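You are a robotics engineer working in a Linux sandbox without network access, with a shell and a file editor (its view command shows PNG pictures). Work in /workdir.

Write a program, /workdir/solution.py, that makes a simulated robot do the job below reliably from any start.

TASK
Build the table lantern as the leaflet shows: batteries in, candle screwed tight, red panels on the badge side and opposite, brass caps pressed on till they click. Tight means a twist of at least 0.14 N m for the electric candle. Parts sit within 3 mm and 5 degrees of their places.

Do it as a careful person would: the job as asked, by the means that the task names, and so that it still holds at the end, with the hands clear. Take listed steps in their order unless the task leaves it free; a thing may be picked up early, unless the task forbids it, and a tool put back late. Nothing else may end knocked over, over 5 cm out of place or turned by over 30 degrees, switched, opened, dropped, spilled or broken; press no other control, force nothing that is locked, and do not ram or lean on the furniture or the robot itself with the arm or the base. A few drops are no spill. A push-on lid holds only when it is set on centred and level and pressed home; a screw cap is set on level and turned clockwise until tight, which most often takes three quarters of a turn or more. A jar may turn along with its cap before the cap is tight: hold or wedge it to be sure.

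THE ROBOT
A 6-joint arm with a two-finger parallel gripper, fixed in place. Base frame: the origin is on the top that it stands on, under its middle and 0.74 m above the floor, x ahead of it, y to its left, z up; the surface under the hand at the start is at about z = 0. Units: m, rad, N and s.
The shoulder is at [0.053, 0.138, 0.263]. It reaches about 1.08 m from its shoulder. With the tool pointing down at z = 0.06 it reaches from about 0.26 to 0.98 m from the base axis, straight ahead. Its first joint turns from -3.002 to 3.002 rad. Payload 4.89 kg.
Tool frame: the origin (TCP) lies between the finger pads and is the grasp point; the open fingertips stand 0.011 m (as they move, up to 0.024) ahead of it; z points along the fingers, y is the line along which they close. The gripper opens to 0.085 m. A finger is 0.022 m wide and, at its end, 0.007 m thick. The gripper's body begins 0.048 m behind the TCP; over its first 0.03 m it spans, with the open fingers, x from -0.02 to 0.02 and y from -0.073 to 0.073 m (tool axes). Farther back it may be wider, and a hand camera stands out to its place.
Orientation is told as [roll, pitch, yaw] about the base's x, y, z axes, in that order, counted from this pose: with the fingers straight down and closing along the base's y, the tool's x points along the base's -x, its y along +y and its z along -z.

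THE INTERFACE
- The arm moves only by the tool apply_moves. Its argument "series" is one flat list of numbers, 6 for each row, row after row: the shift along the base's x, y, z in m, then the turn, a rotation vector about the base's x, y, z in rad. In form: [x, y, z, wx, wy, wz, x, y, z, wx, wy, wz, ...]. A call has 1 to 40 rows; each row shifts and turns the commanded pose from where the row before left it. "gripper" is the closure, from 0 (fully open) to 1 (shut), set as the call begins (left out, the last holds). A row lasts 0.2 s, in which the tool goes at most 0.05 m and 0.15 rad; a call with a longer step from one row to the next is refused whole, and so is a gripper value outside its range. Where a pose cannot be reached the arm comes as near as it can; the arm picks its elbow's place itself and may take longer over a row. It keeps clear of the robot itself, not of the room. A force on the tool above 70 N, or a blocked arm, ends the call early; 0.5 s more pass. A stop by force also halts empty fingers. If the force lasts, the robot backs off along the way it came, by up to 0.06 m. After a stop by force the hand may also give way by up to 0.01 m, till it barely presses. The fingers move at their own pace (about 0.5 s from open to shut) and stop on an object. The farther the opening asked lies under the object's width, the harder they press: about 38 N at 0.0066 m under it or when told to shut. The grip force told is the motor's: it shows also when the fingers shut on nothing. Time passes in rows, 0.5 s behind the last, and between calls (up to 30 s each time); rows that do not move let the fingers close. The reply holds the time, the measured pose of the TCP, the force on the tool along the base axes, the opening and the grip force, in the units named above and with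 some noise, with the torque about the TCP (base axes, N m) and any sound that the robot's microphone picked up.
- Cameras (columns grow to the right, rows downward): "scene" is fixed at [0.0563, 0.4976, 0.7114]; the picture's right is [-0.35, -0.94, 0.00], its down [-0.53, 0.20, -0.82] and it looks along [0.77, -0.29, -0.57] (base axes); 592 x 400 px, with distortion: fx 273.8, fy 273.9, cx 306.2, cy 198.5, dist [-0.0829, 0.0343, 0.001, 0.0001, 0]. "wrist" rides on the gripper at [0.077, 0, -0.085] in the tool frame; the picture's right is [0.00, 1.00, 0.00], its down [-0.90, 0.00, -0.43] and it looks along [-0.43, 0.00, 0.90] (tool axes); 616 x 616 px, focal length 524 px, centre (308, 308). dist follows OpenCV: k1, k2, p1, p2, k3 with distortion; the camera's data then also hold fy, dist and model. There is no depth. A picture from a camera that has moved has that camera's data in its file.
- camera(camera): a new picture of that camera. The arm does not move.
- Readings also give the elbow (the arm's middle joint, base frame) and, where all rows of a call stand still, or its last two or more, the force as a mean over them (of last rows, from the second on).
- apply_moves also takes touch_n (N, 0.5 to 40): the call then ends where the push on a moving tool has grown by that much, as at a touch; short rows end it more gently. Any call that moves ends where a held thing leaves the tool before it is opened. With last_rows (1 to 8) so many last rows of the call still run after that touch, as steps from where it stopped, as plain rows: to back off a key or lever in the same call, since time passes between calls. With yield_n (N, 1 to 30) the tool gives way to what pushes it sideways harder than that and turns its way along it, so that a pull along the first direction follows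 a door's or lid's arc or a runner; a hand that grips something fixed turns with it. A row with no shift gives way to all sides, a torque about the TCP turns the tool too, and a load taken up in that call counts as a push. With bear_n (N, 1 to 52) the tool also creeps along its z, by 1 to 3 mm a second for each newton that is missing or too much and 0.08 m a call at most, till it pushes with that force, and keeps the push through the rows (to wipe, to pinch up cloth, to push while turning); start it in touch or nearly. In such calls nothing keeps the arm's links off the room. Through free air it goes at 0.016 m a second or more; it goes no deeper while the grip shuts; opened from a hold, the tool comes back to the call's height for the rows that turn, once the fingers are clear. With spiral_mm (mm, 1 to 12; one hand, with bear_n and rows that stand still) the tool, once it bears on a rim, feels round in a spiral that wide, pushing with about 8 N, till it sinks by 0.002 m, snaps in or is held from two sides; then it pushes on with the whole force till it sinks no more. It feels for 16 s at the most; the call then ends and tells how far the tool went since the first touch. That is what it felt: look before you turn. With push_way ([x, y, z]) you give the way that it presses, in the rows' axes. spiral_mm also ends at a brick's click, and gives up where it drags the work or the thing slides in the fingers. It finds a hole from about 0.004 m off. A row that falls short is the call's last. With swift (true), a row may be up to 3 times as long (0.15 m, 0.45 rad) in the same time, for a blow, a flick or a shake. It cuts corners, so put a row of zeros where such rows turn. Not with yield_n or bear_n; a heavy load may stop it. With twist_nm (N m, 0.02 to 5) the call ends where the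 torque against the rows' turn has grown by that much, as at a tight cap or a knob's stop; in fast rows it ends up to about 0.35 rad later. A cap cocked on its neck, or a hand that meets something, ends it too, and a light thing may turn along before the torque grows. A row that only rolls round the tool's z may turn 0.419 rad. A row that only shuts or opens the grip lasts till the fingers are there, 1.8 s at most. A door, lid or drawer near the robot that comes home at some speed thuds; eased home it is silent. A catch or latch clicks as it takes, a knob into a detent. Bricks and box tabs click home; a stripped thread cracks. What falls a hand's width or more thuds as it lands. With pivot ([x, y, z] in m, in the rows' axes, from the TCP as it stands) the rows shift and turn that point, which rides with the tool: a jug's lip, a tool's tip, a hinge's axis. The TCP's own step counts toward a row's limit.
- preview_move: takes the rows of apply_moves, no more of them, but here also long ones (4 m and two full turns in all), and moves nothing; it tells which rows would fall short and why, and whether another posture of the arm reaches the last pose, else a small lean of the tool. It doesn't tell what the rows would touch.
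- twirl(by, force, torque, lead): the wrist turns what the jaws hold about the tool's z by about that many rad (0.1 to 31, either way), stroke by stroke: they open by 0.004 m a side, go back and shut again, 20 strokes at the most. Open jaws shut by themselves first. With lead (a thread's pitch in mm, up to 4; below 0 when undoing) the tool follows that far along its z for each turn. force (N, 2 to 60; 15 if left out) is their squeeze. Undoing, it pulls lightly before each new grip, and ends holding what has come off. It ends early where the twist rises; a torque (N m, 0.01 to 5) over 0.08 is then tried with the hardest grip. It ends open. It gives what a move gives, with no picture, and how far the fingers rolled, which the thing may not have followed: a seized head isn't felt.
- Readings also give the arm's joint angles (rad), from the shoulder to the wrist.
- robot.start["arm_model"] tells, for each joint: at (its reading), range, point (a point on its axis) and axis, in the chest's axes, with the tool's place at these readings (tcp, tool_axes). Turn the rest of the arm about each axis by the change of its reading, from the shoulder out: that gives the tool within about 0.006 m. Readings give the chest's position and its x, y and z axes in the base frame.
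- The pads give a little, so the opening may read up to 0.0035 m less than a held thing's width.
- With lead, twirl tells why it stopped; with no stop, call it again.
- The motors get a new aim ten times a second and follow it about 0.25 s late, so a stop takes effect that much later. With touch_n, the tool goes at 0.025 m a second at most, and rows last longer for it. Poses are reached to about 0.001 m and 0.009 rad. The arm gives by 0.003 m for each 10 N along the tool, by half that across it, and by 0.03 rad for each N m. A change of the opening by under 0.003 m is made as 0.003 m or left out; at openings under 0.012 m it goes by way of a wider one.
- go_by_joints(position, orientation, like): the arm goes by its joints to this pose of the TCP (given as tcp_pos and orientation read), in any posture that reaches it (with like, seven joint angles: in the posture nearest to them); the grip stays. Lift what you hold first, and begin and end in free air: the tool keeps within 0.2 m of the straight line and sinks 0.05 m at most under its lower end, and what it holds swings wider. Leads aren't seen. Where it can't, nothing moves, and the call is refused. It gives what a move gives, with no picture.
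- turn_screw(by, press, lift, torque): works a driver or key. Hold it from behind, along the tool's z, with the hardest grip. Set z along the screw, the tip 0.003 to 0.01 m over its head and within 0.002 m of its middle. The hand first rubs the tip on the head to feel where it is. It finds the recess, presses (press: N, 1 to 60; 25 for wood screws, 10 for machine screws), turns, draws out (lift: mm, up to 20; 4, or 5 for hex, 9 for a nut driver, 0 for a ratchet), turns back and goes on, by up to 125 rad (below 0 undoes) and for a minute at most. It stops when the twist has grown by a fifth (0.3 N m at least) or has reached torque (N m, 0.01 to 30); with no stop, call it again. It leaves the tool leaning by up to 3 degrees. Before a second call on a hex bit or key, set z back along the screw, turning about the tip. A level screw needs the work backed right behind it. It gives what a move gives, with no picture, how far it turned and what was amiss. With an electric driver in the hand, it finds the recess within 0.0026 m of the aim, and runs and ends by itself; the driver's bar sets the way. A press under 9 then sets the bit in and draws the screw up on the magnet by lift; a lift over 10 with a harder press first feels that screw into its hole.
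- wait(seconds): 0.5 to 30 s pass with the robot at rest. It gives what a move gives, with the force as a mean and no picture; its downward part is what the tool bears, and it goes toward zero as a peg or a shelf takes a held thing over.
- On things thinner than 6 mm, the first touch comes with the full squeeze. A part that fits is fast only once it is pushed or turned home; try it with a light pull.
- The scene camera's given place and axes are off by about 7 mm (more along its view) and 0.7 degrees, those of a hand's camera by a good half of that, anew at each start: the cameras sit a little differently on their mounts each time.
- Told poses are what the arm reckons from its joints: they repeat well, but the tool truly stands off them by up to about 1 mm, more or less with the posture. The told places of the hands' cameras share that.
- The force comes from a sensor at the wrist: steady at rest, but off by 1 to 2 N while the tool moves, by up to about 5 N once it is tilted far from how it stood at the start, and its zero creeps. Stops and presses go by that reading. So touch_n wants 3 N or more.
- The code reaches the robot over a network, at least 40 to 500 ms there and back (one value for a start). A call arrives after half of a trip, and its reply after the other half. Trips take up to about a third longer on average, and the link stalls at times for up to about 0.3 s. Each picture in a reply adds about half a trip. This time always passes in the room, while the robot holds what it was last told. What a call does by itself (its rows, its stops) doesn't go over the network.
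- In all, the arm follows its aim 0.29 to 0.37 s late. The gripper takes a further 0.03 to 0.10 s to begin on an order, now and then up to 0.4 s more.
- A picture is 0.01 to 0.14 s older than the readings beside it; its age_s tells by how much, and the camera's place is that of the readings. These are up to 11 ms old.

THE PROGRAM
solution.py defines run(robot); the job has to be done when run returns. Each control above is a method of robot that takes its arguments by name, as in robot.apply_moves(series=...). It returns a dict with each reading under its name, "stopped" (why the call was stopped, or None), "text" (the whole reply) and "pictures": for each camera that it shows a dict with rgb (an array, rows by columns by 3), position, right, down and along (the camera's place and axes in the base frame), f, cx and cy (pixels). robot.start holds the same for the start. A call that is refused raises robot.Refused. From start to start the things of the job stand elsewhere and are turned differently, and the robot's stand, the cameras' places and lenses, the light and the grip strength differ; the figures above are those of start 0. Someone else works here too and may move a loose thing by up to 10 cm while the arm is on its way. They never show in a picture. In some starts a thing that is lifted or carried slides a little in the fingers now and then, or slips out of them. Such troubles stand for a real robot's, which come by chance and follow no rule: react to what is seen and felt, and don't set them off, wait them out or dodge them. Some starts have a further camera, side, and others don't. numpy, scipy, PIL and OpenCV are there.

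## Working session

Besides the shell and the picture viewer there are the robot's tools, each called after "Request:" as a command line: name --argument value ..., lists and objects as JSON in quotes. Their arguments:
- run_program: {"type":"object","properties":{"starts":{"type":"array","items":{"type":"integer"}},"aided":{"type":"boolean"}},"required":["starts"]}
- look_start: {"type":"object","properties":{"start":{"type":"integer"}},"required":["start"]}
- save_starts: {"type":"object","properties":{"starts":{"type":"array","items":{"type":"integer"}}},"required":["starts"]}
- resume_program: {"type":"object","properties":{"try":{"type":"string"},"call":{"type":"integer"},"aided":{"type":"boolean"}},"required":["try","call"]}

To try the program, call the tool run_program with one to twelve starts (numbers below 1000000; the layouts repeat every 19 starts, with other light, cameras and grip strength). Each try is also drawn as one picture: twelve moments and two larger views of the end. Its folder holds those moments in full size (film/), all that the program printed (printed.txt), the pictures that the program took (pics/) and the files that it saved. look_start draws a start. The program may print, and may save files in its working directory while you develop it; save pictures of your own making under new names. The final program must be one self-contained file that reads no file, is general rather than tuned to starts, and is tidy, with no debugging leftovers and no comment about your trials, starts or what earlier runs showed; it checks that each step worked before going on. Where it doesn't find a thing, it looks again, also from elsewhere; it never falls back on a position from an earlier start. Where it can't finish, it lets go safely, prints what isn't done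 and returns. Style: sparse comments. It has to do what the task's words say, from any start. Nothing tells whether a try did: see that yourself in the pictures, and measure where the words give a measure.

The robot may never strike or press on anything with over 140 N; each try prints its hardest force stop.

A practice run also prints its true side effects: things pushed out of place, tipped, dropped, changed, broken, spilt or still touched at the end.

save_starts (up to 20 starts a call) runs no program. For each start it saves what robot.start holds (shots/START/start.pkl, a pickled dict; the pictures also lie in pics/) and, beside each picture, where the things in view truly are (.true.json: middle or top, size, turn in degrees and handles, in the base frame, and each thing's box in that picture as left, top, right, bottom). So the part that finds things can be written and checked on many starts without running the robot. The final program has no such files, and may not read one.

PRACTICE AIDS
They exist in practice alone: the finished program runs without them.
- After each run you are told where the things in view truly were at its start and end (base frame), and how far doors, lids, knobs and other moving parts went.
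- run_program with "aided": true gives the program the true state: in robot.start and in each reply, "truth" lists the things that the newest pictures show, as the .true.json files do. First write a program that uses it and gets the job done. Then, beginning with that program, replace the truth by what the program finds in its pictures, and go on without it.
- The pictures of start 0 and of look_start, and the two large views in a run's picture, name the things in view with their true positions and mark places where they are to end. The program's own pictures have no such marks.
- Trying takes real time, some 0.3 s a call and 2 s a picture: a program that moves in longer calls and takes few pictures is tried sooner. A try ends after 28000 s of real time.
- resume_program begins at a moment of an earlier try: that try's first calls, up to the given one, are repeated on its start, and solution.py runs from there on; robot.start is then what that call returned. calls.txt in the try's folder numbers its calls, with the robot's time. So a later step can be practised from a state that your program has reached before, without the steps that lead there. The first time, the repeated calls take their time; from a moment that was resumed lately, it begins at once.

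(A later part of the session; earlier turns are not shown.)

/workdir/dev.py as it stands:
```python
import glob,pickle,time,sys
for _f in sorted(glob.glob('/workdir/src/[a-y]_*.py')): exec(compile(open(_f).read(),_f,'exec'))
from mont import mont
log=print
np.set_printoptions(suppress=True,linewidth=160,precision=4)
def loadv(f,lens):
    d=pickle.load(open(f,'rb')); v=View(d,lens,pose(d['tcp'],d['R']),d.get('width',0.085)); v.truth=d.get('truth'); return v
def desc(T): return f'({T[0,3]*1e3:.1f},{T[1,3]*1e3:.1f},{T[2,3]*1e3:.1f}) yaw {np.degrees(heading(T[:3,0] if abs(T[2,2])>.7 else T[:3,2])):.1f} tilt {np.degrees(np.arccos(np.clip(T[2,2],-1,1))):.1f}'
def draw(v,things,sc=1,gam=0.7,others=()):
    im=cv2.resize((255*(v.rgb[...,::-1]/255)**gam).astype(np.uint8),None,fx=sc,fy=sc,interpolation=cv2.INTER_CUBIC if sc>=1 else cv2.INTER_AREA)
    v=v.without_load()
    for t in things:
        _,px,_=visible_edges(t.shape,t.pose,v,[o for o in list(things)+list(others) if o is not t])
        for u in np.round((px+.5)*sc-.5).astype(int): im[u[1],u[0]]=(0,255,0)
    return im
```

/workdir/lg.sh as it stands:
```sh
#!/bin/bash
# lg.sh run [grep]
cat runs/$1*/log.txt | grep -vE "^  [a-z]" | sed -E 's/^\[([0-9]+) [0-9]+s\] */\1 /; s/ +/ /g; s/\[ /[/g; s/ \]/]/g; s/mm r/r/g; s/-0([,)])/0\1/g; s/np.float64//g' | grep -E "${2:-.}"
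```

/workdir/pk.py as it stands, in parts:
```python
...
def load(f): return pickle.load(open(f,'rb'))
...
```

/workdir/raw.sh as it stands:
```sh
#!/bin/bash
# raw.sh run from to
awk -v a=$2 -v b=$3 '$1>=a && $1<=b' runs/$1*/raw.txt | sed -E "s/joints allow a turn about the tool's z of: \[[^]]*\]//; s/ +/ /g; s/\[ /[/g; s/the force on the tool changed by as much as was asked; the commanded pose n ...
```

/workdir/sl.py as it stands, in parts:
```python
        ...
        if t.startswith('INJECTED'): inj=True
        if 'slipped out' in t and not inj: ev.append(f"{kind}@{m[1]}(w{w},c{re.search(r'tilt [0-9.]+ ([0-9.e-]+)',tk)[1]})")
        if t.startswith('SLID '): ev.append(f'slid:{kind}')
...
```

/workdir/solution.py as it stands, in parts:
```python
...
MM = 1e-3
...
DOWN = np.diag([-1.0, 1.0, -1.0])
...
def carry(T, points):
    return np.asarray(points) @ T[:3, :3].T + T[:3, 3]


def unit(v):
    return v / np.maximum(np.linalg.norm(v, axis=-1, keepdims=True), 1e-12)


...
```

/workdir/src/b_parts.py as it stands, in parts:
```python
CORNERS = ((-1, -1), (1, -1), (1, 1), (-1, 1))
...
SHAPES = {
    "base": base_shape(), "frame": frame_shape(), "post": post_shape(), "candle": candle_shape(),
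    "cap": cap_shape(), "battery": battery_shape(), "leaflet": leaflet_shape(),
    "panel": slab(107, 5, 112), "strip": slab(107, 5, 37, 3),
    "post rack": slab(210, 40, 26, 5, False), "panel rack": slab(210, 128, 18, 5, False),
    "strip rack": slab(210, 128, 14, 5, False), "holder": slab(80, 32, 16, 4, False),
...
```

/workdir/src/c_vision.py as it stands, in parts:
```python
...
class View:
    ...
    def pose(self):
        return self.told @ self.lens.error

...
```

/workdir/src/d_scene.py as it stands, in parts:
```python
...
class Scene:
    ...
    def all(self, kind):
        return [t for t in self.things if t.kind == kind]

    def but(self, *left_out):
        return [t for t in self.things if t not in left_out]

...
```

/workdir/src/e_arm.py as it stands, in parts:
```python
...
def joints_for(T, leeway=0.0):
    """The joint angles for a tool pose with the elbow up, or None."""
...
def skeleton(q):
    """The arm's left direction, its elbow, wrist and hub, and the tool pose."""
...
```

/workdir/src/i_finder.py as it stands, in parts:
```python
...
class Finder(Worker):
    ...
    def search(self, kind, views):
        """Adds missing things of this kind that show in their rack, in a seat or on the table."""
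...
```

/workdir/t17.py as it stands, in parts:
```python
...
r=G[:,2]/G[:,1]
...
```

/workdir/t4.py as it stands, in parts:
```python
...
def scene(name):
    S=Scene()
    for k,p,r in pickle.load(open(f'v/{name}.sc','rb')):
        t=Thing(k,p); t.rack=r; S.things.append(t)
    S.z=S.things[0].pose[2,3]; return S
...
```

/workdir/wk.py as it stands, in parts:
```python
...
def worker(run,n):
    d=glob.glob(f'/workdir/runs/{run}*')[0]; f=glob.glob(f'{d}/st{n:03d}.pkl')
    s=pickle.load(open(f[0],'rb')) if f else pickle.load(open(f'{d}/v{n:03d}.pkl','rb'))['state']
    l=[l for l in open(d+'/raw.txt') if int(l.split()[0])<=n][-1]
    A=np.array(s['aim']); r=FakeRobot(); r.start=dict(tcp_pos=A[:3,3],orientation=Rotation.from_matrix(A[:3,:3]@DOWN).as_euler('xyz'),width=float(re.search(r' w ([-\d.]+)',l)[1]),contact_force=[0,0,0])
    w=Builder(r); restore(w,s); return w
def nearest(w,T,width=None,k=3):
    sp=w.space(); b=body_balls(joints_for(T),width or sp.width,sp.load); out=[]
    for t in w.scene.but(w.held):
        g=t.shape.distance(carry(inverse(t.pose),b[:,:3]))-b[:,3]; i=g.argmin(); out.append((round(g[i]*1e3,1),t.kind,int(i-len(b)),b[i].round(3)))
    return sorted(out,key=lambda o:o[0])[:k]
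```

```bash
cd /workdir && ./raw.sh 047_start150 395 397 | cut -c1-260; ./raw.sh 047_start150 432 432 | cut -c1-260;  ./raw.sh 047_start150 66 68 | cut -c1-200; echo; ./lg.sh 047_start151 | awk '$1>=270 && $1<=292' | cut -c1-120; ./raw.sh 047_start151 283 287 | cut -c1-200;  ./raw.sh 047_start151 300 304 | cut -c1-200; cat src/c_vision.py | sed -n '150,273p'
```

```text
396 17 [0.27 0.03 -65.02 0.04 -0.29 47.46] {'touch_n': 6} t 1091.9 [645.4 -248.2 51. ] [0.005,0.0,-2.51] F [-1.9,-0.9,0.1] M [0.14,-0.29,-0.02] w 0.0339 0.1| the forearm leant on something,up to 39 N hardest press of base,trunk or arm so far: 39 N
397 6 [-2.32 1.6 59.45 4.02 2.97 7.38] {} t 1094.0 [640.9 -244.8 105.6] [-0.007,0.0,-2.501] F [-1.7,-0.6,-0.2] M [0.11,-0.24,-0.02] w 0.0339 0.1| the forearm leant on something,up to 39 N hardest press of base,trunk or arm so far: 39 N
432 16 [0.04 -0.44 -64.98 -0.03 -0.16 34.49] {'touch_n': 6} t 1172.7 [645. -248.1 51.1] [0.007,0.002,-2.511] F [-1.5,-0.8,0.6] M [0.12,-0.26,0.0] w 0.0339 0.1| the forearm leant on something,up to 39 N hardest press of base,trunk or arm so far: 39 N
66 15 [3.41 -42.87 -48.45 -0.03 -0.05 2.94] {'touch_n': 6} t 200.4 [374.8 -10.2 45.8] [-0.004,-0.728,-1.483] F [-4.9,2.3,-0.4] M [-0.31,-0.54,0.45] w 0.0399 0.0| 
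67 2 [0. 0. 0. ] {'gripper': 1.0} t 202.2 [374.8 -10.1 45.7] [-0.004,-0.728,-1.482] F [-5.0,2.6,-0.3] M [-0.33,-0.56,0.46] w 0.0 26.1| mean force: [-4.92,2.63,-0.23] 
68 2 [0. 0. 0. ] {'gripper': 0.5305882352941177} t 203.8 [374.8 -10.1 45.7] [-0.004,-0.728,-1.482] F [-4.8,2.7,-0.2] M [-0.33,-0.53,0.45] w 0.0399 0.2| mean force: [-4.96,2.59,-0.26] 

271 confirm d(0.4,-1.1,0.2)r(-2,-1,-2) 0.803 120
273 gripped 0.005 d(0.1,-0.1,-0.1)r(3,4,-1) [-0.9 -0.3 0.9] 37.6
274 PUT 9 [-0.75 0.53 1.63 2.16 1.57 0.83]
277 true [0.7 0.5 0.6] tilt 0
277 hold d(0.3,-0.6,-0.0)r(-2,8,0) 0.701 115
277 lantern d(0.1,0.2,0.2)r(0,0,1) 0.682 688
278 lower d(-0.4,-0.4,135.1)r(-5,3,4) [-0.8 -0.4 1.]
279 lower d(-0.7,0.2,-0.1)r(-3,4,3) [-0.7 -0.1 1.7]
281 TAKE panel (629.1,-498.0,23.8) yaw 180.0 tilt 2.7 0.0479 [-0.88 0.76 1.33 2.12 1.6 2.26]
284 confirm d(-0.6,-0.2,0.0)r(3,0,-1) 0.8 120
286 gripped 0.005 d(-0.8,-0.6,-0.4)r(-3,-3,-5) [-0.9 -0.9 1.4] 36.8
287 SETBACK the panel slipped out of the fingers
292 slots [(0.02, 134), (0.09, 288), (0.08, 288), (0.83, 266), (0.0, 0)]
292 search panel ['(630.2,-499.2,23.9) yaw 179.9 tilt 6.3']
283 19 [9.15 -150.51 -16.54 -53.42 -6.66 -1562.78] {} t 722.8 [628.8 -489.1 204.2] [0.043,0.002,-3.137] F [-0.6,-0.2,0.3] M [0.06,-0.11,0.01] w 0.0208 0.0| 
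285 16 [0.63 -2.57 -64.67 -3.37 0.33 -0.82] {'touch_n': 6} t 727.3 [628.9 -491.2 140.1] [0.043,0.002,-3.137] F [-0.7,-0.6,1.0] M [0.12,-0.09,0.02] w 0.0208 0.0| 
286 2 [0. 0. 0. ] {'gripper': 1.0} t 728.7 [628.9 -491.2 140.2] [0.054,-0.004,-3.138] F [-0.9,-0.9,1.4] M [0.06,-0.12,-0.01] w 0.005 36.8| mean force: [-0.6,-0.7,0.94] 
287 7 [0.01 1.53 29.96 ] {} t 731.0 [629.4 -490.4 169.9] [0.052,-0.004,-3.138] F [-0.5,-0.5,0.7] M [0.12,-0.08,-0.04] w 0.0 32.6 stopped in row 7: the held thing left the tool; the commanded pose is n
300 17 [0.3 -6.32 -64.68 -5.4 -0.5 2.4 ] {'touch_n': 6} t 762.4 [630.7 -485.4 139.4] [0.112,0.004,3.14] F [-0.7,-1.3,0.6] M [0.22,-0.12,-0.01] w 0.0208 0.0| 
301 2 [0. 0. 0. ] {'gripper': 1.0} t 764.2 [630.7 -485.9 139.7] [0.113,0.004,3.14] F [-0.6,-3.9,1.4] M [0.2,-0.13,0.04] w 0.005 36.7| mean force: [-0.59,-2.6,1.09] 
302 6 [-0. 3.45 29.8 ] {} t 766.3 [628.5 -483.3 156.5] [0.11,-0.003,3.14] F [1.3,-12.0,-24.0] M [0.02,-0.1,0.05] w 0.005 37.3| 
303 14 [46.89 200.58 199.94 115.28 -4.15 -12.53] {} t 770.1 [677.4 -281. 369.5] [0.0,0.002,3.129] F [-0.3,-1.2,0.4] M [0.19,-0.05,-0.02] w 0.005 37.8| mean force: [-0.44,-0.52,0.19] 
304 4 [-0.01 -0.1 -19.06 -0. -0.27 0.02] {'touch_n': 6} t 771.7 [677.8 -281. 350.1] [0.0,0.002,3.129] F [-0.4,-0.8,0.5] M [0.15,-0.08,0.01] w 0.005 36.9| 
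    steps = np.arange(-reach - 1, reach + 2)
    line = pixels[:, None] + normals[:, None] * steps[:, None]
    gx, gy = (sample(g, line) for g in view.slopes)
    nx, ny = normals[:, 0, None, None], normals[:, 1, None, None]
    across, along = np.linalg.norm(gx * nx + gy * ny, axis=2), np.linalg.norm(gx * ny - gy * nx, axis=2)
    a, b, c = across[:, :-2], across[:, 1:-1], across[:, 2:]
    contrast = b / (sample(view.smooth, line)[:, 1:-1].mean(2) + 30)
    peak = (b >= a) & (b > c) & (b > 1.6 * along[:, 1:-1]) & (contrast > 0.025)
    offsets = steps[1:-1] + np.where(peak, 0.5 * (a - c) / np.minimum(a - 2 * b + c, -1e-6), 0)
    return offsets, peak * contrast ** 2 / (contrast ** 2 + 0.06 ** 2)


class Fit:
    """A pose, the share of its edge points that the pictures bear out, and how far that is beyond chance."""

    def __init__(self, place, score, count):
        self.pose, self.score, self.count = place, score, count
        self.support = (score - CHANCE) * np.sqrt(count)


def fit(shape, T, views, spread, things=(), pivot=None, reach=0.004, lens=None):
    """Moves the shape until its edges lie on the pictures' edges.

    spread is the expected error along and about the axes of the pivot pose.
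    With a lens, the camera's mounting error is solved for as well.
    """
    if pivot is None:
        pivot = pose(carry(T, np.mean(shape.bounds, axis=0)))
    spread = np.r_[spread, [0.005] * 3 + [0.01] * 3] if lens else np.array(spread, float)
    moved = np.zeros(len(spread))
    for share in (1, 0.6, 0.35, 0.2, 0, 0):
        rows, offsets, weights, scales = [], [], [], []
        for view in views:
            points, pixels, normals = visible_edges(shape, T, view, things)
            if not len(points):
                continue
            C = view.pose
            local = carry(inverse(C), points)
            pull = np.c_[normals, -np.sum(normals * local[:, :2], axis=1) / local[:, 2]] * view.focal / local[:, 2:]
            pull = pull @ C[:3, :3].T
            frames = [(pivot, 1), (C, -1)] if lens else [(pivot, 1)]
            rows.append(np.hstack([s * np.c_[pull @ F[:3, :3], np.cross(points - F[:3, 3], pull) @ F[:3, :3]]
                                   for F, s in frames]) * spread)
            span = int(np.clip(share * reach * view.focal / np.median(local[:, 2]), 2, 30))
            for found, store in zip(nearby_edges(view, pixels, normals, span), (offsets, weights)):
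                store.append(np.pad(found, ((0, 0), (0, 61 - found.shape[1]))))
            scales.append(np.full(len(points), span))
        if sum(map(len, rows)) < 8:
            return Fit(T, 0.0, 0)
        J, offsets, weights, scales = map(np.concatenate, (rows, offsets, weights, scales))
        best = np.argsort(-weights, axis=1)[:, :5]
        offsets, weights = (np.take_along_axis(a, best, 1) for a in (offsets, weights))
        step, index = np.zeros(len(spread)), np.arange(len(J))
        for narrowing in (0.7, 0.6, 0.5, 0.4, 0.35, 0.35):
            width = scales * narrowing
            belief = weights * np.exp(-0.5 * ((offsets - (J @ step)[:, None]) / width[:, None]) ** 2)
            chosen = belief.argmax(1)
            w = belief[index, chosen] / (1 + width)
            step = np.linalg.solve((J.T * w) @ J + np.eye(len(step)), (J.T * w) @ offsets[index, chosen] - moved)
        moved += step
        step = step * spread
        after = pivot @ pose(step[:3], rot(step[3:6]))
        T, pivot = after @ inverse(pivot) @ T, after
        if lens:
            lens.error = lens.error @ pose(step[6:9], rot(step[9:]))
    return Fit(T, float(np.mean(np.max(weights * np.exp(-0.5 * (offsets / 1.1) ** 2), axis=1))), len(J))


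class Plan:
    """The edges of several views, laid onto level planes."""
    CELL = 0.002

    def __init__(self, views, low, high):
        self.views, self.low = views, np.array(low)
        self.size = [fft.next_fast_len(int(n), True) for n in (np.array(high) - low)[::-1] / self.CELL]
        self.layers = {}

    def layer(self, z):
        key = round(z / MM)
        if key not in self.layers:
            total, count = 0, 0.5
            for view in self.views:
                C = inverse(view.pose)
                K = np.array([[view.focal, 0, view.middle[0]], [0, view.focal, view.middle[1]], [0, 0, 1]])
                H = K @ np.c_[C[:3, :2] * self.CELL, carry(C, (*self.low, z))]
                flat = cv2.warpPerspective(view.smooth, H, self.size[::-1], borderMode=cv2.BORDER_REPLICATE,
                                           flags=cv2.INTER_LINEAR | cv2.WARP_INVERSE_MAP)
                y, x = np.mgrid[2:self.size[0]:4, 2:self.size[1]:4]
                spots = np.c_[self.low + np.c_[x.ravel(), y.ravel()] * self.CELL, np.full(x.size, z)]
                seen = cv2.erode(view.sees(spots).reshape(x.shape).astype(np.float32), None)
                seen = cv2.resize(seen, self.size[::-1])[..., None]
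                total, count = total + seen * edge_field(flat, 0.9, 0.06), count + seen
            self.layers[key] = fft.rfft2(total / count, axes=(0, 1))
        return self.layers[key]

    def matches(self, shape, rest, turn, count):
        """The likeliest places of a shape that rests in this way, turned by up to that much."""
        eye = carry(inverse(rest), 9 * EZ)
        points, tangents, facing = shape.outline(eye)
        facing &= ~shape.hides(eye, points, -0.0003)
        points, tangents = carry(rest, points), tangents @ rest[:3, :3].T
        keep = facing & (np.abs(tangents[:, 2]) < 0.1)
        points, angles = points[keep], np.arctan2(tangents[keep, 1], tangents[keep, 0]) + PI / 2
        heights = np.round(points[:, 2], 3)
        levels = [z for z in np.unique(heights) if np.mean(heights == z) > 0.12]
        best, best_yaw = np.full(self.size, -9.0), np.zeros(self.size)
        for yaw in np.arange(0, turn, max(0.005 / shape.radius, 0.035)):
            cells = np.round(points @ rot(EZ * yaw).T / self.CELL).astype(int)
            votes = np.c_[np.cos(2 * (angles + yaw)), np.sin(2 * (angles + yaw))]
            spectrum = 0
            for z in levels:
                pattern, at = np.zeros((*self.size, 2), np.float32), heights == z
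                np.add.at(pattern, (-cells[at, 1] % self.size[0], -cells[at, 0] % self.size[1]), votes[at])
                product = fft.rfft2(pattern, axes=(0, 1)) * self.layer(z)
                spectrum = spectrum + product[..., 0] + product[..., 1]
            score = fft.irfft2(spectrum, self.size) / len(points)
            best_yaw[score > best] = yaw
            best = np.maximum(best, score)
        found = []
        for _ in range(count):
            y, x = np.unravel_index(best.argmax(), best.shape)
            found.append(level(*(self.low + np.array([x, y]) * self.CELL), 0, best_yaw[y, x]) @ rest)
            cv2.circle(best, (int(x), int(y)), int(0.25 * shape.radius / self.CELL), -9.0, -1)
        return found
```

```bash
cd /workdir && cat sv.py wk.py; python3 sv.py 047_start151 305 319
```

```text
"""sv.py run call[:x0,y0,size] ... [-o overlay]"""
from dev import *
def loadview(run,n,lens=None):
    d=pickle.load(open(glob.glob(f'/workdir/runs/{run}*/v{int(n):03d}.pkl')[0],'rb')); s=d['state']
    if lens is None: lens=Lens(); lens.error=np.array(s['err']); lens.cast=np.array(s['cast'],np.float32)
    T=d['told']; v=View(dict(rgb=cv2.imdecode(d['jpg'],1),position=T[:3,3],right=T[:3,0],down=T[:3,1],along=T[:3,2],f=d['f'],cx=d['mid'][0]+.5,cy=d['mid'][1]+.5),lens,d['tool'],d['width'])
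    v.things=[]; v.truth=d['truth']; v.state=s
    for k,x in enumerate(s['things']):
        t=Thing(x['kind'],None); t.__dict__.update({a:np.array(b) if isinstance(b,list) else b for a,b in x.items()}); v.things.append(t)
        if k==s['held']: t.pose=v.tool@np.array(s['hold']); v.held=t; v.load=[copy.copy(t)]
    return v
if __name__=='__main__':
    a=[x for x in sys.argv[2:] if x[0]!='-']; ims=[]; run=sys.argv[1]
    S=616 if len(a)<=2 else 420 if len(a)<=6 else 320
    for x in a:
        if '/' in x: run,x=x.split('/')
        n,_,c=x.partition(':'); v=loadview(run,n)
        x0,y0,sz=map(int,c.split(',')) if c else (0,0,616); sc=S/sz
        im=draw(v,v.things if '-o' in sys.argv else [],sc)[int(y0*sc):int(y0*sc)+S,int(x0*sc):int(x0*sc)+S]
        im=cv2.resize(im,(S,S)); cv2.putText(im,n,(4,16),0,.6,(0,255,255),2); ims.append(im)
    mont(ims,'v/a.png',min(len(ims),2 if len(a)==4 else 3 if len(a)<=6 else 4),1)
from sv import *
import re
_h=open('harness.py').read()
exec(_h[_h.index('def restore'):]); exec(_h[_h.index('def diff'):_h.index('T0 =')])
class FakeRobot:
    class Refused(Exception): pass
def worker(run,n):
    d=glob.glob(f'/workdir/runs/{run}*')[0]; f=glob.glob(f'{d}/st{n:03d}.pkl')
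    s=pickle.load(open(f[0],'rb')) if f else pickle.load(open(f'{d}/v{n:03d}.pkl','rb'))['state']
    l=[l for l in open(d+'/raw.txt') if int(l.split()[0])<=n][-1]
    A=np.array(s['aim']); r=FakeRobot(); r.start=dict(tcp_pos=A[:3,3],orientation=Rotation.from_matrix(A[:3,:3]@DOWN).as_euler('xyz'),width=float(re.search(r' w ([-\d.]+)',l)[1]),contact_force=[0,0,0])
    w=Builder(r); restore(w,s); return w
def nearest(w,T,width=None,k=3):
    sp=w.space(); b=body_balls(joints_for(T),width or sp.width,sp.load); out=[]
    for t in w.scene.but(w.held):
        g=t.shape.distance(carry(inverse(t.pose),b[:,:3]))-b[:,3]; i=g.argmin(); out.append((round(g[i]*1e3,1),t.kind,int(i-len(b)),b[i].round(3)))
    return sorted(out,key=lambda o:o[0])[:k]
```

View /workdir/v/a.png

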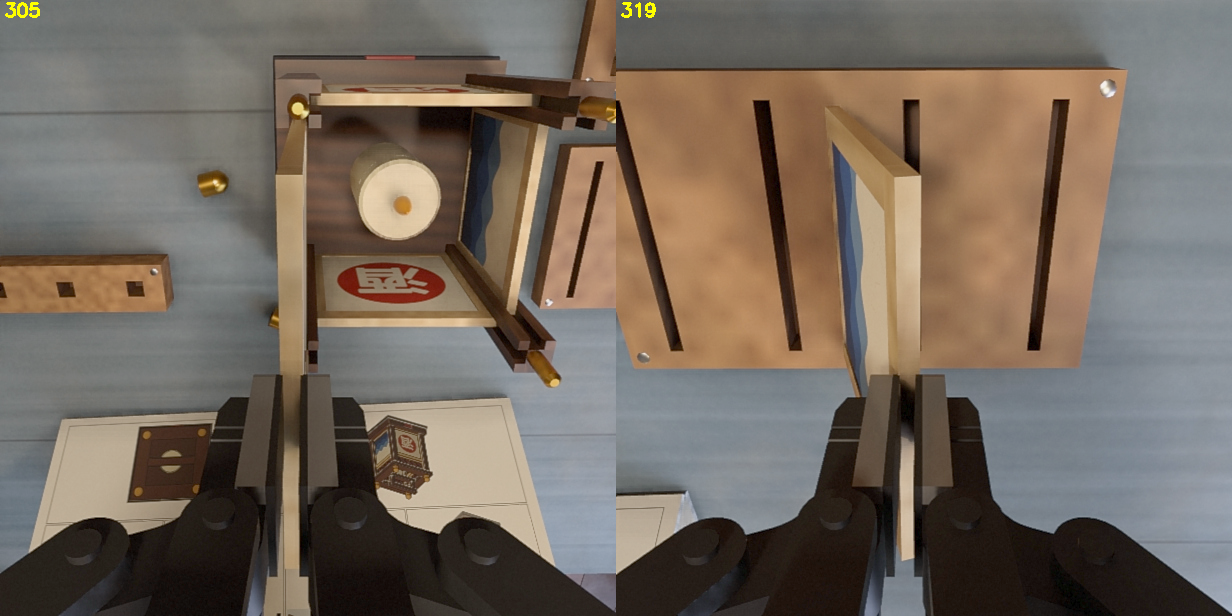

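```bash
cd /workdir && sed -n '60,148p' src/c_vision.py; cat > t56.py <<'E'
from wk import *
w=worker('047_start150',395)
T=pose((.6454,-.2482,.051),Rotation.from_euler('xyz',(0.005,0,-2.51)).as_matrix()@DOWN)
print(nearest(w,T,.034,4)); left,elbow,wrist,hub,_=skeleton(joints_for(T)); print('left',left,'elbow',elbow,'wrist',wrist,'hub',hub)
for t in w.scene.things:
    if t.seat and t.kind in('frame','post','cap') or t.kind=='leaflet':
        P=carry(t.pose,t.shape.cloud); d=P-wrist; ax=unit(wrist-elbow); n=np.cross(left,ax); k=np.linalg.norm(d,axis=1).argmin()
        print(t.kind,desc(t.pose),'nearest to wrist: along %.0f left %.0f normal %.0f dist %.0f'%(1e3*d[k]@ax,1e3*d[k]@left,1e3*d[k]@n,1e3*np.linalg.norm(d[k])))
F=w.scene.all('frame')[0]
for c in [(a*.073,b*.073,.012) for a,b in CORNERS]+[(a*.047,0,.0505) for a in(-1,1)]:
    d=carry(F.pose,c)-wrist; print(c,np.round(1e3*np.array([d@ax,d@left,d@n,np.hypot(d@ax,d@n)])))
E
python3 t56.py; grep -h "leant" runs/*/raw.txt | grep -o "the [a-z ]* leant on [a-z ]*, up to [0-9]* N" | sort | uniq -c; grep -l "leant" runs/*/raw.txt
```

```text
    def field(self):
        return edge_field(self.rgb, 1.5, 0.04)

    def logs(self):
        return np.log(cv2.GaussianBlur(self.smooth, (0, 0), 0.8) + 6)

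    @property
    def tints(self):
        """Log colours with the table's own colour taken out."""
        return self.logs - self.lens.cast

    def project(self, points):
        local = carry(inverse(self.pose), points)
        return local[..., :2] / np.maximum(local[..., 2:], 1e-3) * self.focal + self.middle

    def hit(self, pixel, z):
        T = self.pose
        ray = T[:3, :3] @ np.r_[(pixel - self.middle) / self.focal, 1]
        return T[:3, 3] + ray * (z - T[2, 3]) / min(ray[2], -1e-3)

    def sees(self, points, things=()):
        eye, pixels = self.pose[:3, 3], self.project(points)
        seen = np.all((pixels > 3) & (pixels < self.size - 4), axis=1)
        if seen.any():
            back, rest = inverse(self.tool), points[seen]
            behind_hand = self.hand.hides(carry(back, eye), carry(back, rest), 0.0012)
            seen[seen] = ~behind_hand & ~covered(eye, rest, [*things, *self.load])
        return seen

    def without_load(self):
        bare = copy.copy(self)
        bare.load = ()
        return bare


def covered(eye, points, things):
    hidden = np.zeros(len(points), bool)
    middle = points.mean(0)
    sight, spread = middle - eye, np.linalg.norm(points - middle, axis=1).max()
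    for thing in things:
        off = thing.centre - eye
        if np.linalg.norm(off - sight * np.clip(off @ sight / (sight @ sight), 0, 1)) < spread + thing.shape.radius:
            back = inverse(thing.pose)
            hidden |= thing.shape.hides(carry(back, eye), carry(back, points), 0.001)
    return hidden


def visible_edges(shape, T, view, things):
    """Edge points in the room, their pixels and their normals in the picture."""
    eye = carry(inverse(T), view.pose[:3, 3])
    points, tangents, facing = shape.outline(eye)
    keep = facing & ~shape.hides(eye, points, -0.0003)
    points, tangents = carry(T, points[keep]), tangents[keep] @ T[:3, :3].T
    keep = view.sees(points, things)
    points, tangents = points[keep], tangents[keep]
    pixels = view.project(points)
    along = unit(view.project(points + 1e-4 * tangents) - pixels)
    return points, pixels, along[:, ::-1] * (1, -1)


def likeness(shape, T, views, things, shifts):
    """A quick, tolerant measure of how well the pictures show the shape at each shift."""
    total, count = np.zeros(len(shifts)), 10
    for view in views:
        points, _, n = visible_edges(shape, T, view, things)
        if len(points):
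            field = sample(view.field, view.project(points + shifts[:, None]))
            total += np.sum(field * np.c_[n[:, 0] ** 2 - n[:, 1] ** 2, 2 * n[:, 0] * n[:, 1]], axis=(1, 2))
            count += len(points)
    return total / count


def likeliest(shape, poses, views, things, span=0.0, step=0.002, axes=(EX, EY)):
    """The poses, each shifted to suit the pictures, the best first."""
    marks = np.arange(-round(span / step), round(span / step) + 1) * step
    shifts = np.array(list(itertools.product(marks, repeat=len(axes)))) @ np.array(axes)
    scores = [likeness(shape, T, views, things, shifts) for T in poses]
    return [shifted(poses[k], shifts[scores[k].argmax()]) for k in np.argsort([-s.max() for s in scores])]


def tint_at(points, views, things):
    """The tints of all these points, from every view that shows them."""
    return np.concatenate([sample(v.tints, v.project(points))[v.sees(points, things)] for v in views])


def nearby_edges(view, pixels, normals, reach):
[(np.float64(4.8), 'cap', -206, array([ 0.627, -0.241,  0.028,  0.   ])), (np.float64(7.9), 'post', -14, array([ 0.486, -0.299,  0.293,  0.061])), (np.float64(11.5), 'frame', -1, array([ 0.645, -0.248,  0.223,  0.045])), (np.float64(13.8), 'post', -268, array([ 0.609, -0.297,  0.143,  0.   ]))]
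left [0.5751 0.8181 0.    ] elbow [ 0.2795 -0.1543  0.5926] wrist [ 0.4858 -0.2993  0.2925] hub [ 0.6447 -0.2472  0.293 ]
leaflet (439.7,-275.2,19.9) yaw 89.1 tilt 0.0 nearest to wrist: along -16 left -80 normal 155 dist 175
post (607.9,-431.1,33.9) yaw 80.9 tilt 0.0 nearest to wrist: along 162 left -36 normal -89 dist 188
post (626.3,-316.6,33.9) yaw 170.9 tilt 0.0 nearest to wrist: along 129 left 65 normal -50 dist 153
post (493.4,-412.8,33.9) yaw -9.1 tilt 0.0 nearest to wrist: along 96 left -85 normal -10 dist 129
post (511.7,-298.2,33.9) yaw -99.1 tilt 0.0 nearest to wrist: along 62 left 15 normal 27 dist 69
frame (559.8,-364.7,204.9) yaw -99.1 tilt 0.0 nearest to wrist: along 63 left 8 normal 43 dist 76
(-0.073, -0.073, 0.012) [58. 23. 48. 76.]
(0.073, -0.073, 0.012) [  99. -108.   -1.   99.]
(0.073, 0.073, 0.012) [ 184.  -44. -101.  210.]
(-0.073, 0.073, 0.012) [143.  87. -52. 152.]
(-0.047, 0, 0.0505) [ 78.  31. -35.  86.]
(0.047, 0, 0.0505) [105. -53. -67. 124.]
      2 the forearm leant on something, up to 10 N
      3 the forearm leant on something, up to 12 N
      2 the forearm leant on something, up to 13 N
      1 the forearm leant on something, up to 182 N
      1 the forearm leant on something, up to 20 N
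      4 the forearm leant on something, up to 39 N
      1 the forearm leant on something, up to 4 N
      1 the forearm leant on something, up to 5 N
      1 the forearm leant on something, up to 52 N
      1 the forearm leant on something, up to 57 N
      2 the forearm leant on something, up to 6 N
      1 the forearm leant on something, up to 61 N
      3 the forearm leant on something, up to 7 N
      1 the forearm leant on something, up to 75 N
      3 the forearm leant on something, up to 8 N
      1 the forearm leant on something, up to 9 N
      3 the upper arm leant on something, up to 20 N
      2 the upper arm leant on something, up to 28 N
      1 the upper arm leant on something, up to 336 N
      1 the upper arm leant on something, up to 40 N
      1 the upper arm leant on something, up to 41 N
      1 the upper arm leant on something, up to 471 N
      1 the upper arm leant on something, up to 6 N
      4 the upper arm leant on something, up to 7 N
      3 the upper arm leant on something, up to 9 N
runs/025_start38/raw.txt
runs/025_start39/raw.txt
runs/025_start40/raw.txt
runs/025_start42/raw.txt
runs/025_start46/raw.txt
runs/026_start47/raw.txt
runs/026_start48/raw.txt
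runs/026_start50/raw.txt
runs/026_start57/raw.txt
runs/030_start76/raw.txt
runs/043_start127/raw.txt
runs/044_start136/raw.txt
runs/045_start139/raw.txt
runs/045_start142/raw.txt
runs/047_start149/raw.txt
runs/047_start150/raw.txt
```

```bash
cd /workdir && for f in runs/*/raw.txt; do grep -H "leant" $f | sed -E "s#runs/([^/]*)/raw.txt:#\1 #; s/joints allow a turn about the tool's z of: \[[^]]*\]//; s/ +/ /g; s/\[ /[/g; s/ M \[[^]]*\]//; s/hardest.*//; s/ t [0-9.]+//; s/mean force: \[[^]]*\]//; s/stopped in.*\|/|/; s/ leant on something, up to//" | cut -c1-210; done | grep -v "^025_start3[89]\|^026_start57\|^030_start76"
```

```text
025_start40 336 apply 16 [36.15 -0.11 -53.89 -1.81 0.59 -1.92] {'touch_n': 6} [785.7 -664.5 70.4] [0.016, 0.602, -3.131] F [-1.7, 1.2, 0.2] w 0.0207 0.0 None | the upper arm 9 N
025_start40 337 apply 2 [0. 0. 0. 0. 0. 0.] {'gripper': 1.0} [786. -663.6 70. ] [0.016, 0.602, -3.133] F [-2.2, 1.4, 1.4] w 0.0048 28.2 None |  the upper arm 9 N
025_start40 338 apply 6 [0.01 0.45 30. 0. 0. 0. ] {} [785.9 -663.2 98.7] [0.016, 0.602, -3.131] F [-1.4, 1.4, -0.8] w 0.0048 28.1 None | the upper arm 6 N
025_start42 239 apply 17 [25.49 -2.7 -60.35 -0.91 0.26 1.83] {'touch_n': 6} [624.4 -492.6 140.4] [0.056, 0.401, -3.119] F [-1.2, 0.0, -0.3] w 0.0208 0.1 None | the forearm 10 N
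025_start42 240 apply 2 [0. 0. 0. 0. 0. 0.] {'gripper': 1.0} [624. -492.1 140.2] [0.054, 0.4, -3.119] F [-0.3, -0.2, -1.3] w 0.0048 26.9 None |  the forearm 10 N
025_start42 241 apply 7 [0.01 1.44 29.97 0. 0. 0. ] {} [623.9 -490.8 168.5] [0.052, 0.4, -3.121] F [-0.3, -0.2, -0.7] w 0.0048 26.7 None | the forearm 8 N
025_start46 317 apply 16 [36.76 -0.95 -53.69 -0.32 0.58 1.63] {'touch_n': 6} [785.2 -663.9 70.7] [0.018, 0.599, -3.135] F [0.2, 0.9, -0.5] w 0.0206 0.1 None | the upper arm 28 N
025_start46 318 apply 7 [-36.67 0.92 53.66 0. 0. 0. ] {} [749. -661.6 121. ] [0.016, 0.597, -3.135] F [0.4, 0.5, -0.8] w 0.0206 0.0 None | the upper arm 28 N
025_start46 326 apply 16 [36.76 1.18 -53.63 -0.84 0.05 -0.11] {'touch_n': 6} [785. -664.6 74. ] [-0.021, 0.601, 3.126] F [0.2, 1.0, -0.7] w 0.0206 0.1 None | the upper arm 41 N 
025_start46 327 apply 7 [-36.71 -0.94 53.64 0. 0. 0. ] {} [748.7 -662.8 121.8] [-0.026, 0.597, 3.124] F [0.9, 1.0, -0.7] w 0.0206 0.1 None | the upper arm 40 N 
025_start46 335 apply 16 [37.03 -0.72 -53.76 -1.16 0.48 1.7 ] {'touch_n': 6} [785.9 -662.6 69.3] [0.026, 0.599, -3.131] F [0.6, 1.0, -1.0] w 0.0206 0.0 None | the upper arm 20 N 
025_start46 336 apply 2 [0. 0. 0. 0. 0. 0.] {'gripper': 1.0} [786.7 -662. 70.6] [0.026, 0.602, -3.122] F [-0.2, 1.7, 1.1] w 0.0053 26.2 None |  the upper arm 20 N 
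025_start46 337 apply 6 [0.02 0.57 29.99 0. 0. 0. ] {} [786. -661.4 98. ] [0.026, 0.598, -3.122] F [0.4, 0.6, -1.4] w 0.0049 26.0 None | the upper arm 20 N 
026_start47 29 apply 20 [-111.07 43.69 -46.94 -311.93 -512.44 1043.49] {} [589.6 -294. 186.3] [0.274, -0.443, -1.131] F [-0.8, -0.8, 2.1] w 0.0852 0.0 | the forearm 75 N 
026_start47 30 apply 11 [0. 0. 233.7 271.89 438.63 1.94] {} [589.6 -293.6 420. ] [0.002, -0.001, -1.068] F [0.0, -0.7, 0.3] w 0.0852 0.1 None | the forearm 4 N 
026_start48 29 apply 14 [-91.28 53.83 -38.8 -462.25 -418.54 487.09] {} [542.2 -277.6 195.3] [0.543, -0.29, -1.709] F [0.7, 0.4, 2.8] w 0.0853 0.1 None | the forearm 57 N 
026_start48 31 apply 2 [0. 0. 0. 0. 0. 0.] {'gripper': 1.0} [540.6 -277. 192.9] [0.538, -0.291, -1.709] F [0.6, 0.5, 2.9] w 0.0 28.6 None |  the forearm 61 N 
026_start48 32 apply 20 [35.12 -50.84 -64.12 -67.12 767.26 1531.64] {} [575.2 -325.6 124.9] [-0.01, 0.005, -0.005] F [0.0, 0.6, 0.0] w 0.0 29.5 None | the forearm 52 N 
026_start50 166 apply 8 [0. 0. 40. 0. 0. 0.] {'touch_n': 20} [823.9 -414.3 86.7] [-0.89, 1.201, 0.356] F [259.9, -258.6, 138.9] w 0.0559 10.1 | the forearm 182 N 
026_start50 167 apply 9 [0. 0. 40. 0. 0. 0.] {'touch_n': 20} [823.6 -522.2 206.9] [-1.403, 0.66, -0.335] F [-1.0, -0.8, 3.1] w 0.0511 0.2 | the upper arm 471 N 
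026_start50 168 apply 9 [0. 0. 40. 0. 0. 0.] {'touch_n': 20} [823.5 -523.5 242.7] [-1.36, 0.655, -0.293] F [-1.1, 0.6, -0.4] w 0.0511 0.1 None | the upper arm 336 N 
043_start127 292 apply 19 [-1.84 -0.15 -38.22 -0.14 -121.58 10.65] {'touch_n': 4} [578.5 -685.4 80.9] [0.099, 0.122, -3.128] F [0.9, 0.5, 0.8] w 0.0053 29.6 | the forearm 6 N stopped in row 15: the force on the
043_start127 293 apply 2 [0. 0. 0. 0. 0. 0.] {'gripper': 0.8470588235294118} [577.4 -685.5 80.7] [0.099, 0.122, -3.128] F [0.4, 0.7, -0.5] w 0.0127 0.0 None |  the forearm 6 N
044_start136 375 apply 17 [-8.83 7.28 -63.99 0.27 0.16 24.87] {'touch_n': 6} [828.1 -298.7 48. ] [0.0, 0.168, -0.421] F [-0.8, -0.1, -0.6] w 0.0341 0.0 None | the forearm 8 N
044_start136 376 apply 2 [0. 0. 0. 0. 0. 0.] {'gripper': 1.0} [828.1 -297.8 47.5] [0.002, 0.169, -0.419] F [-1.0, -0.5, -1.0] w 0.0 23.6 None |  the forearm 8 N
044_start136 377 apply 2 [0. 0. 0. 0. 0. 0.] {'gripper': 0.5988235294117648} [827.6 -298.3 47.4] [0.002, 0.168, -0.421] F [-1.1, 0.0, -1.1] w 0.0341 0.0 None |  the forearm 7 N
044_start136 378 apply 7 [8.76 -4.18 63.22 1.14 2.55 3.19] {} [836.7 -302.3 109.5] [0.002, 0.167, -0.419] F [-0.9, -0.1, -1.0] w 0.0341 0.0 None | the forearm 7 N
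045_start139 386 apply 16 [-1.3 46.13 -46.66 -0.04 -0.03 -0.12] {'touch_n': 6} [579.8 -450.9 47.5] [0.002, -0.773, 1.59] F [0.5, 0.2, -1.4] w 0.0345 0.0 None | the forearm 20 N
045_start142 316 apply 21 [-34.76 -73.46 -0. 0. 0. 480. ] {'touch_n': 8} [309.3 -239. 285.8] [-0.574, -0.361, 2.11] F [2.0, -5.9, -0.6] w 0.004 33.3 | the upper arm 7 N stopped in row 14: the force on the tool 
045_start142 317 apply 2 [0. 0. 0. 0. 0. 0.] {'gripper': 0.6823529411764706} [310.8 -239.5 285.6] [-0.567, -0.382, 2.084] F [-1.4, 0.1, -1.0] w 0.0266 0.2 None |  out of reach, approached as far as the arm can:
047_start149 424 apply 10 [0. -0.07 -17.53 -1.22 -15.51 0.44] {'touch_n': 10} [619.9 -283. 244.2] [0.005, 0.817, 3.07] F [0.3, 0.7, 3.7] w 0.0171 34.1 None | the forearm 5 N
047_start149 425 apply 2 [0. 0. 0. 0. 0. 0.] {'gripper': 0.7047058823529412} [620.1 -283. 242.9] [0.007, 0.819, 3.071] F [0.2, -0.2, 0.5] w 0.0251 0.0 None |  the forearm 12 N
047_start149 426 apply 4 [-36.21 2.93 32.85 -1.51 -1.9 -0.46] {} [583.1 -280.3 274. ] [0.005, 0.817, 3.07] F [0.9, 0.2, 0.2] w 0.0251 0.0 None | the forearm 12 N
047_start150 396 apply 17 [0.27 0.03 -65.02 0.04 -0.29 47.46] {'touch_n': 6} [645.4 -248.2 51. ] [0.005, 0.0, -2.51] F [-1.9, -0.9, 0.1] w 0.0339 0.1 None | the forearm 39 N 
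047_start150 397 apply 6 [-2.32 1.6 59.45 4.02 2.97 7.38] {} [640.9 -244.8 105.6] [-0.007, 0.0, -2.501] F [-1.7, -0.6, -0.2] w 0.0339 0.1 None | the forearm 39 N 
047_start150 432 apply 16 [0.04 -0.44 -64.98 -0.03 -0.16 34.49] {'touch_n': 6} [645. -248.1 51.1] [0.007, 0.002, -2.511] F [-1.5, -0.8, 0.6] w 0.0339 0.1 None | the forearm 39 N 
047_start150 433 apply 6 [-1.98 1.51 59.35 4.47 5.74 0.28] {} [641.4 -244.8 105.5] [-0.002, -0.002, -2.511] F [-1.3, -1.5, 0.3] w 0.0339 0.0 None | the forearm 39 N 
```

```bash
cd /workdir && cat > t56.py <<'E'
from wk import *
def tool_of(run,n):
    d=glob.glob(f'runs/{run}*')[0]; l=[l for l in open(d+'/raw.txt') if int(l.split()[0])==n][0]
    m=re.search(r' t [\d.]+ \[([^]]*)\] \[([^]]*)\]',l); return pose(np.array(m[1].split(),float)*MM,Rotation.from_euler('xyz',eval(m[2])).as_matrix()@DOWN)
def before(run,n):
    d=glob.glob(f'runs/{run}*')[0]; return max(k for k in (int(re.search(r'(\d+)\.pkl',f)[1]) for f in glob.glob(d+'/[vs]*.pkl')) if k<=n)
if __name__=='__main__':
  for run,n in (('043_start127',293),('044_start136',376),('045_start139',386),('047_start149',425),('047_start150',396),('025_start42',240)):
    w=worker(run,before(run,n)); T=tool_of(run,n); q=joints_for(T); left,elbow,wrist,hub,_=skeleton(q); ax=unit(wrist-elbow); nn=np.cross(left,ax)
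    print(run,n,q.round(2),[(float(a),b,c) for a,b,c,_ in nearest(w,T,None,3)])
    out=[]
    for t in w.scene.but(w.held):
        P=carry(t.pose,t.shape.cloud)
        if t.kind=='leaflet': P=carry(t.pose,np.c_[np.linspace(-.21,.21,200),np.full(200,.149),np.full(200,.264)])
        d=(P-wrist)@np.c_[ax,left,nn]; r=np.linalg.norm(d-np.c_[np.clip(d[:,0],-.392,0),0*d[:,:2]],axis=1); k=r.argmin(); out.append((r[k],t.kind,(d[k]*1e3).round()))
    for o in sorted(out,key=lambda o:o[0])[:2]: print('   %.0f'%(o[0]*1e3),*o[1:])
E
python3 t56.py
```

```text
043_start127 293 [-1.1   1.02  1.02  2.19  1.51  2.04] [(-1.2, 'leaflet', -12), (1.8, 'panel rack', -107), (42.3, 'strip rack', -108)]
   59 leaflet [-42. -38.  46.]
   293 post [-127.  249.  154.]
044_start136 376 [-0.53  1.15  0.78  1.75  1.59 -0.11] [(-0.7, 'frame', -14), (4.2, 'cap', -226), (7.6, 'post', -252)]
   60 frame [-6. 30. 52.]
   76 post [ 29. -12.  69.]
045_start139 386 [-1.04  1.08  0.96  1.34  1.22 -2.76] [(1.6, 'panel rack', -252), (2.9, 'leaflet', -18), (7.8, 'cap', -226)]
   46 leaflet [-63. -32.  33.]
   283 panel rack [181. 114. 185.]
047_start149 425 [-0.9   0.33  2.18  3.14  1.01  2.5 ] [(-2.8, 'post', -76), (0.0, 'frame', -124), (1.8, 'leaflet', -14)]
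   67 leaflet [56. 13. 34.]
   355 frame [222. 265. -79.]
047_start150 396 [-0.61  0.68  1.76  2.45  1.57  1.9 ] [(4.8, 'cap', -206), (7.9, 'post', -14), (11.5, 'frame', -1)]
   69 post [62. 15. 27.]
   76 frame [63.  8. 43.]
025_start42 240 [-1.    0.68  1.61  2.55  1.26  2.17] [(-0.9, 'leaflet', -14), (7.9, 'panel', -206), (74.8, 'panel rack', -208)]
   64 leaflet [20. 31. 53.]
   292 panel [229. 169.  67.]
```

```bash
cd /workdir && cat > t57.py <<'E'
from t56 import *
rows=[]
for d in sorted(glob.glob('runs/0[34]*')+glob.glob('runs/02[56]*')):
    fs=sorted(glob.glob(d+'/st*.pkl'),key=lambda f:int(re.search(r'(\d+)\.pkl',f)[1]))
    if not fs: continue
    ns=[int(re.search(r'(\d+)\.pkl',f)[1]) for f in fs]; cur=None
    for l in open(d+'/raw.txt'):
        n=int(l.split()[0]); k=np.searchsorted(ns,n)-1
        if k<0: continue
        if k!=cur:
            cur=k; s=pickle.load(open(fs[k],'rb')); s2=pickle.load(open(fs[min(k+1,len(fs)-1)],'rb')); P=[np.zeros((1,3))]
            for t in s['things']:
                if t['kind']=='leaflet' and any(u['kind']=='leaflet' and u['pose']==t['pose'] for u in s2['things']): P.append(carry(np.array(t['pose']),np.c_[np.linspace(-.21,.21,100),np.full(100,.149),np.full(100,.264)]))
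                if t.get('seat') is not None and t['kind'] in('post','frame','cap'): P.append(carry(np.array(t['pose']),SHAPES[t['kind']].cloud))
            P=np.concatenate(P)
        m=re.search(r' t [\d.]+ \[([^]]*)\] \[([^]]*)\]',l); T=pose(np.array(m[1].split(),float)*MM,Rotation.from_euler('xyz',eval(m[2])).as_matrix()@DOWN)
        q=joints_for(T,.3)
        if q is None: continue
        left,elbow,wrist,hub,_=skeleton(q); ax=unit(wrist-elbow); D=(P-wrist)@np.c_[ax,left,np.cross(left,ax)]; r=np.linalg.norm(D,axis=1)
        if r.min()<.085: rows.append((round(r.min()*1e3),(D[r.argmin()]*1e3).round().astype(int).tolist(),'LEANT' if 'forearm leant' in l else '',d[5:],n))
seen=set()
for r in sorted(rows):
    if (r[3],r[4]//12) in seen: continue
    seen.add((r[3],r[4]//12)); print(*r)
E
python3 t57.py | head -60
```

```text
57 [-5, -5, 57] LEANT 025_start39 336
57 [-5, -4, 57] LEANT 025_start39 335
60 [-6, 30, 52] LEANT 044_start136 376
62 [3, -32, 53]  025_start46 374
64 [19, 31, 53] LEANT 025_start42 239
64 [20, 31, 53] LEANT 025_start42 240
64 [49, -29, 28]  044_start135 678
64 [50, -37, 14]  025_start46 480
65 [-15, -54, 32] LEANT 043_start127 293
65 [-8, -4, 65]  025_start46 418
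65 [13, -57, 28]  044_start133 309
65 [45, -8, 47]  047_start153 448
66 [-11, 0, 65]  045_start141 468
67 [38, -32, 45]  046_start147 425
67 [57, 11, 32] LEANT 047_start149 425
68 [-22, -17, 63]  025_start39 351
68 [36, 42, 39]  043_start129 581
69 [-22, -17, 63]  044_start134 592
69 [-12, -20, 65]  044_start133 329
69 [39, -33, 46]  026_start52 361
69 [42, -54, -14]  044_start135 198
69 [62, 15, 26] LEANT 047_start150 432
69 [62, 15, 27] LEANT 047_start150 396
70 [26, -25, 60]  046_start145 276
71 [12, -44, 55]  025_start43 105
72 [9, -46, 55]  045_start138 129
72 [19, -46, 52]  045_start139 478
72 [68, 17, 15]  026_start56 521
73 [-11, -38, 62]  025_start43 367
73 [15, -48, 52]  025_start42 99
73 [18, 5, -70]  047_start148 356
73 [59, -2, 42]  044_start135 527
74 [-4, 41, 61]  043_start129 513
74 [48, -43, 36]  044_start132 639
75 [41, -24, 58]  044_start136 413
75 [63, -2, 40]  044_start135 510
76 [-8, -73, -21]  046_start143 465
76 [11, -22, 72]  025_start38 383
76 [11, -22, 72]  025_start38 384
77 [4, -32, 69]  026_start53 82
77 [57, -15, 50]  045_start140 359
77 [57, -15, 50]  045_start140 360
78 [-63, -32, 33]  045_start139 387
78 [3, -32, 71]  047_start148 100
78 [50, -25, 54]  034_start121 506
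79 [-22, -63, 42]  026_start52 132
79 [21, -55, 53]  046_start146 394
79 [55, -55, 15]  044_start135 299
80 [-18, -21, 74]  030_start68 382
81 [-24, -62, 45]  046_start147 149
81 [-7, -77, -26]  026_start48 456
81 [16, -28, 75]  025_start40 449
81 [57, -55, 14]  044_start135 341
82 [-23, -22, 76]  046_start144 361
83 [-29, -74, -22]  043_start131 68
83 [-3, -38, 74]  045_start140 102
83 [-3, -37, 74]  025_start45 113
83 [82, -12, 7]  045_start138 393
84 [-2, 12, -83]  025_start43 408
84 [-1, 12, -83]  045_start138 486
```

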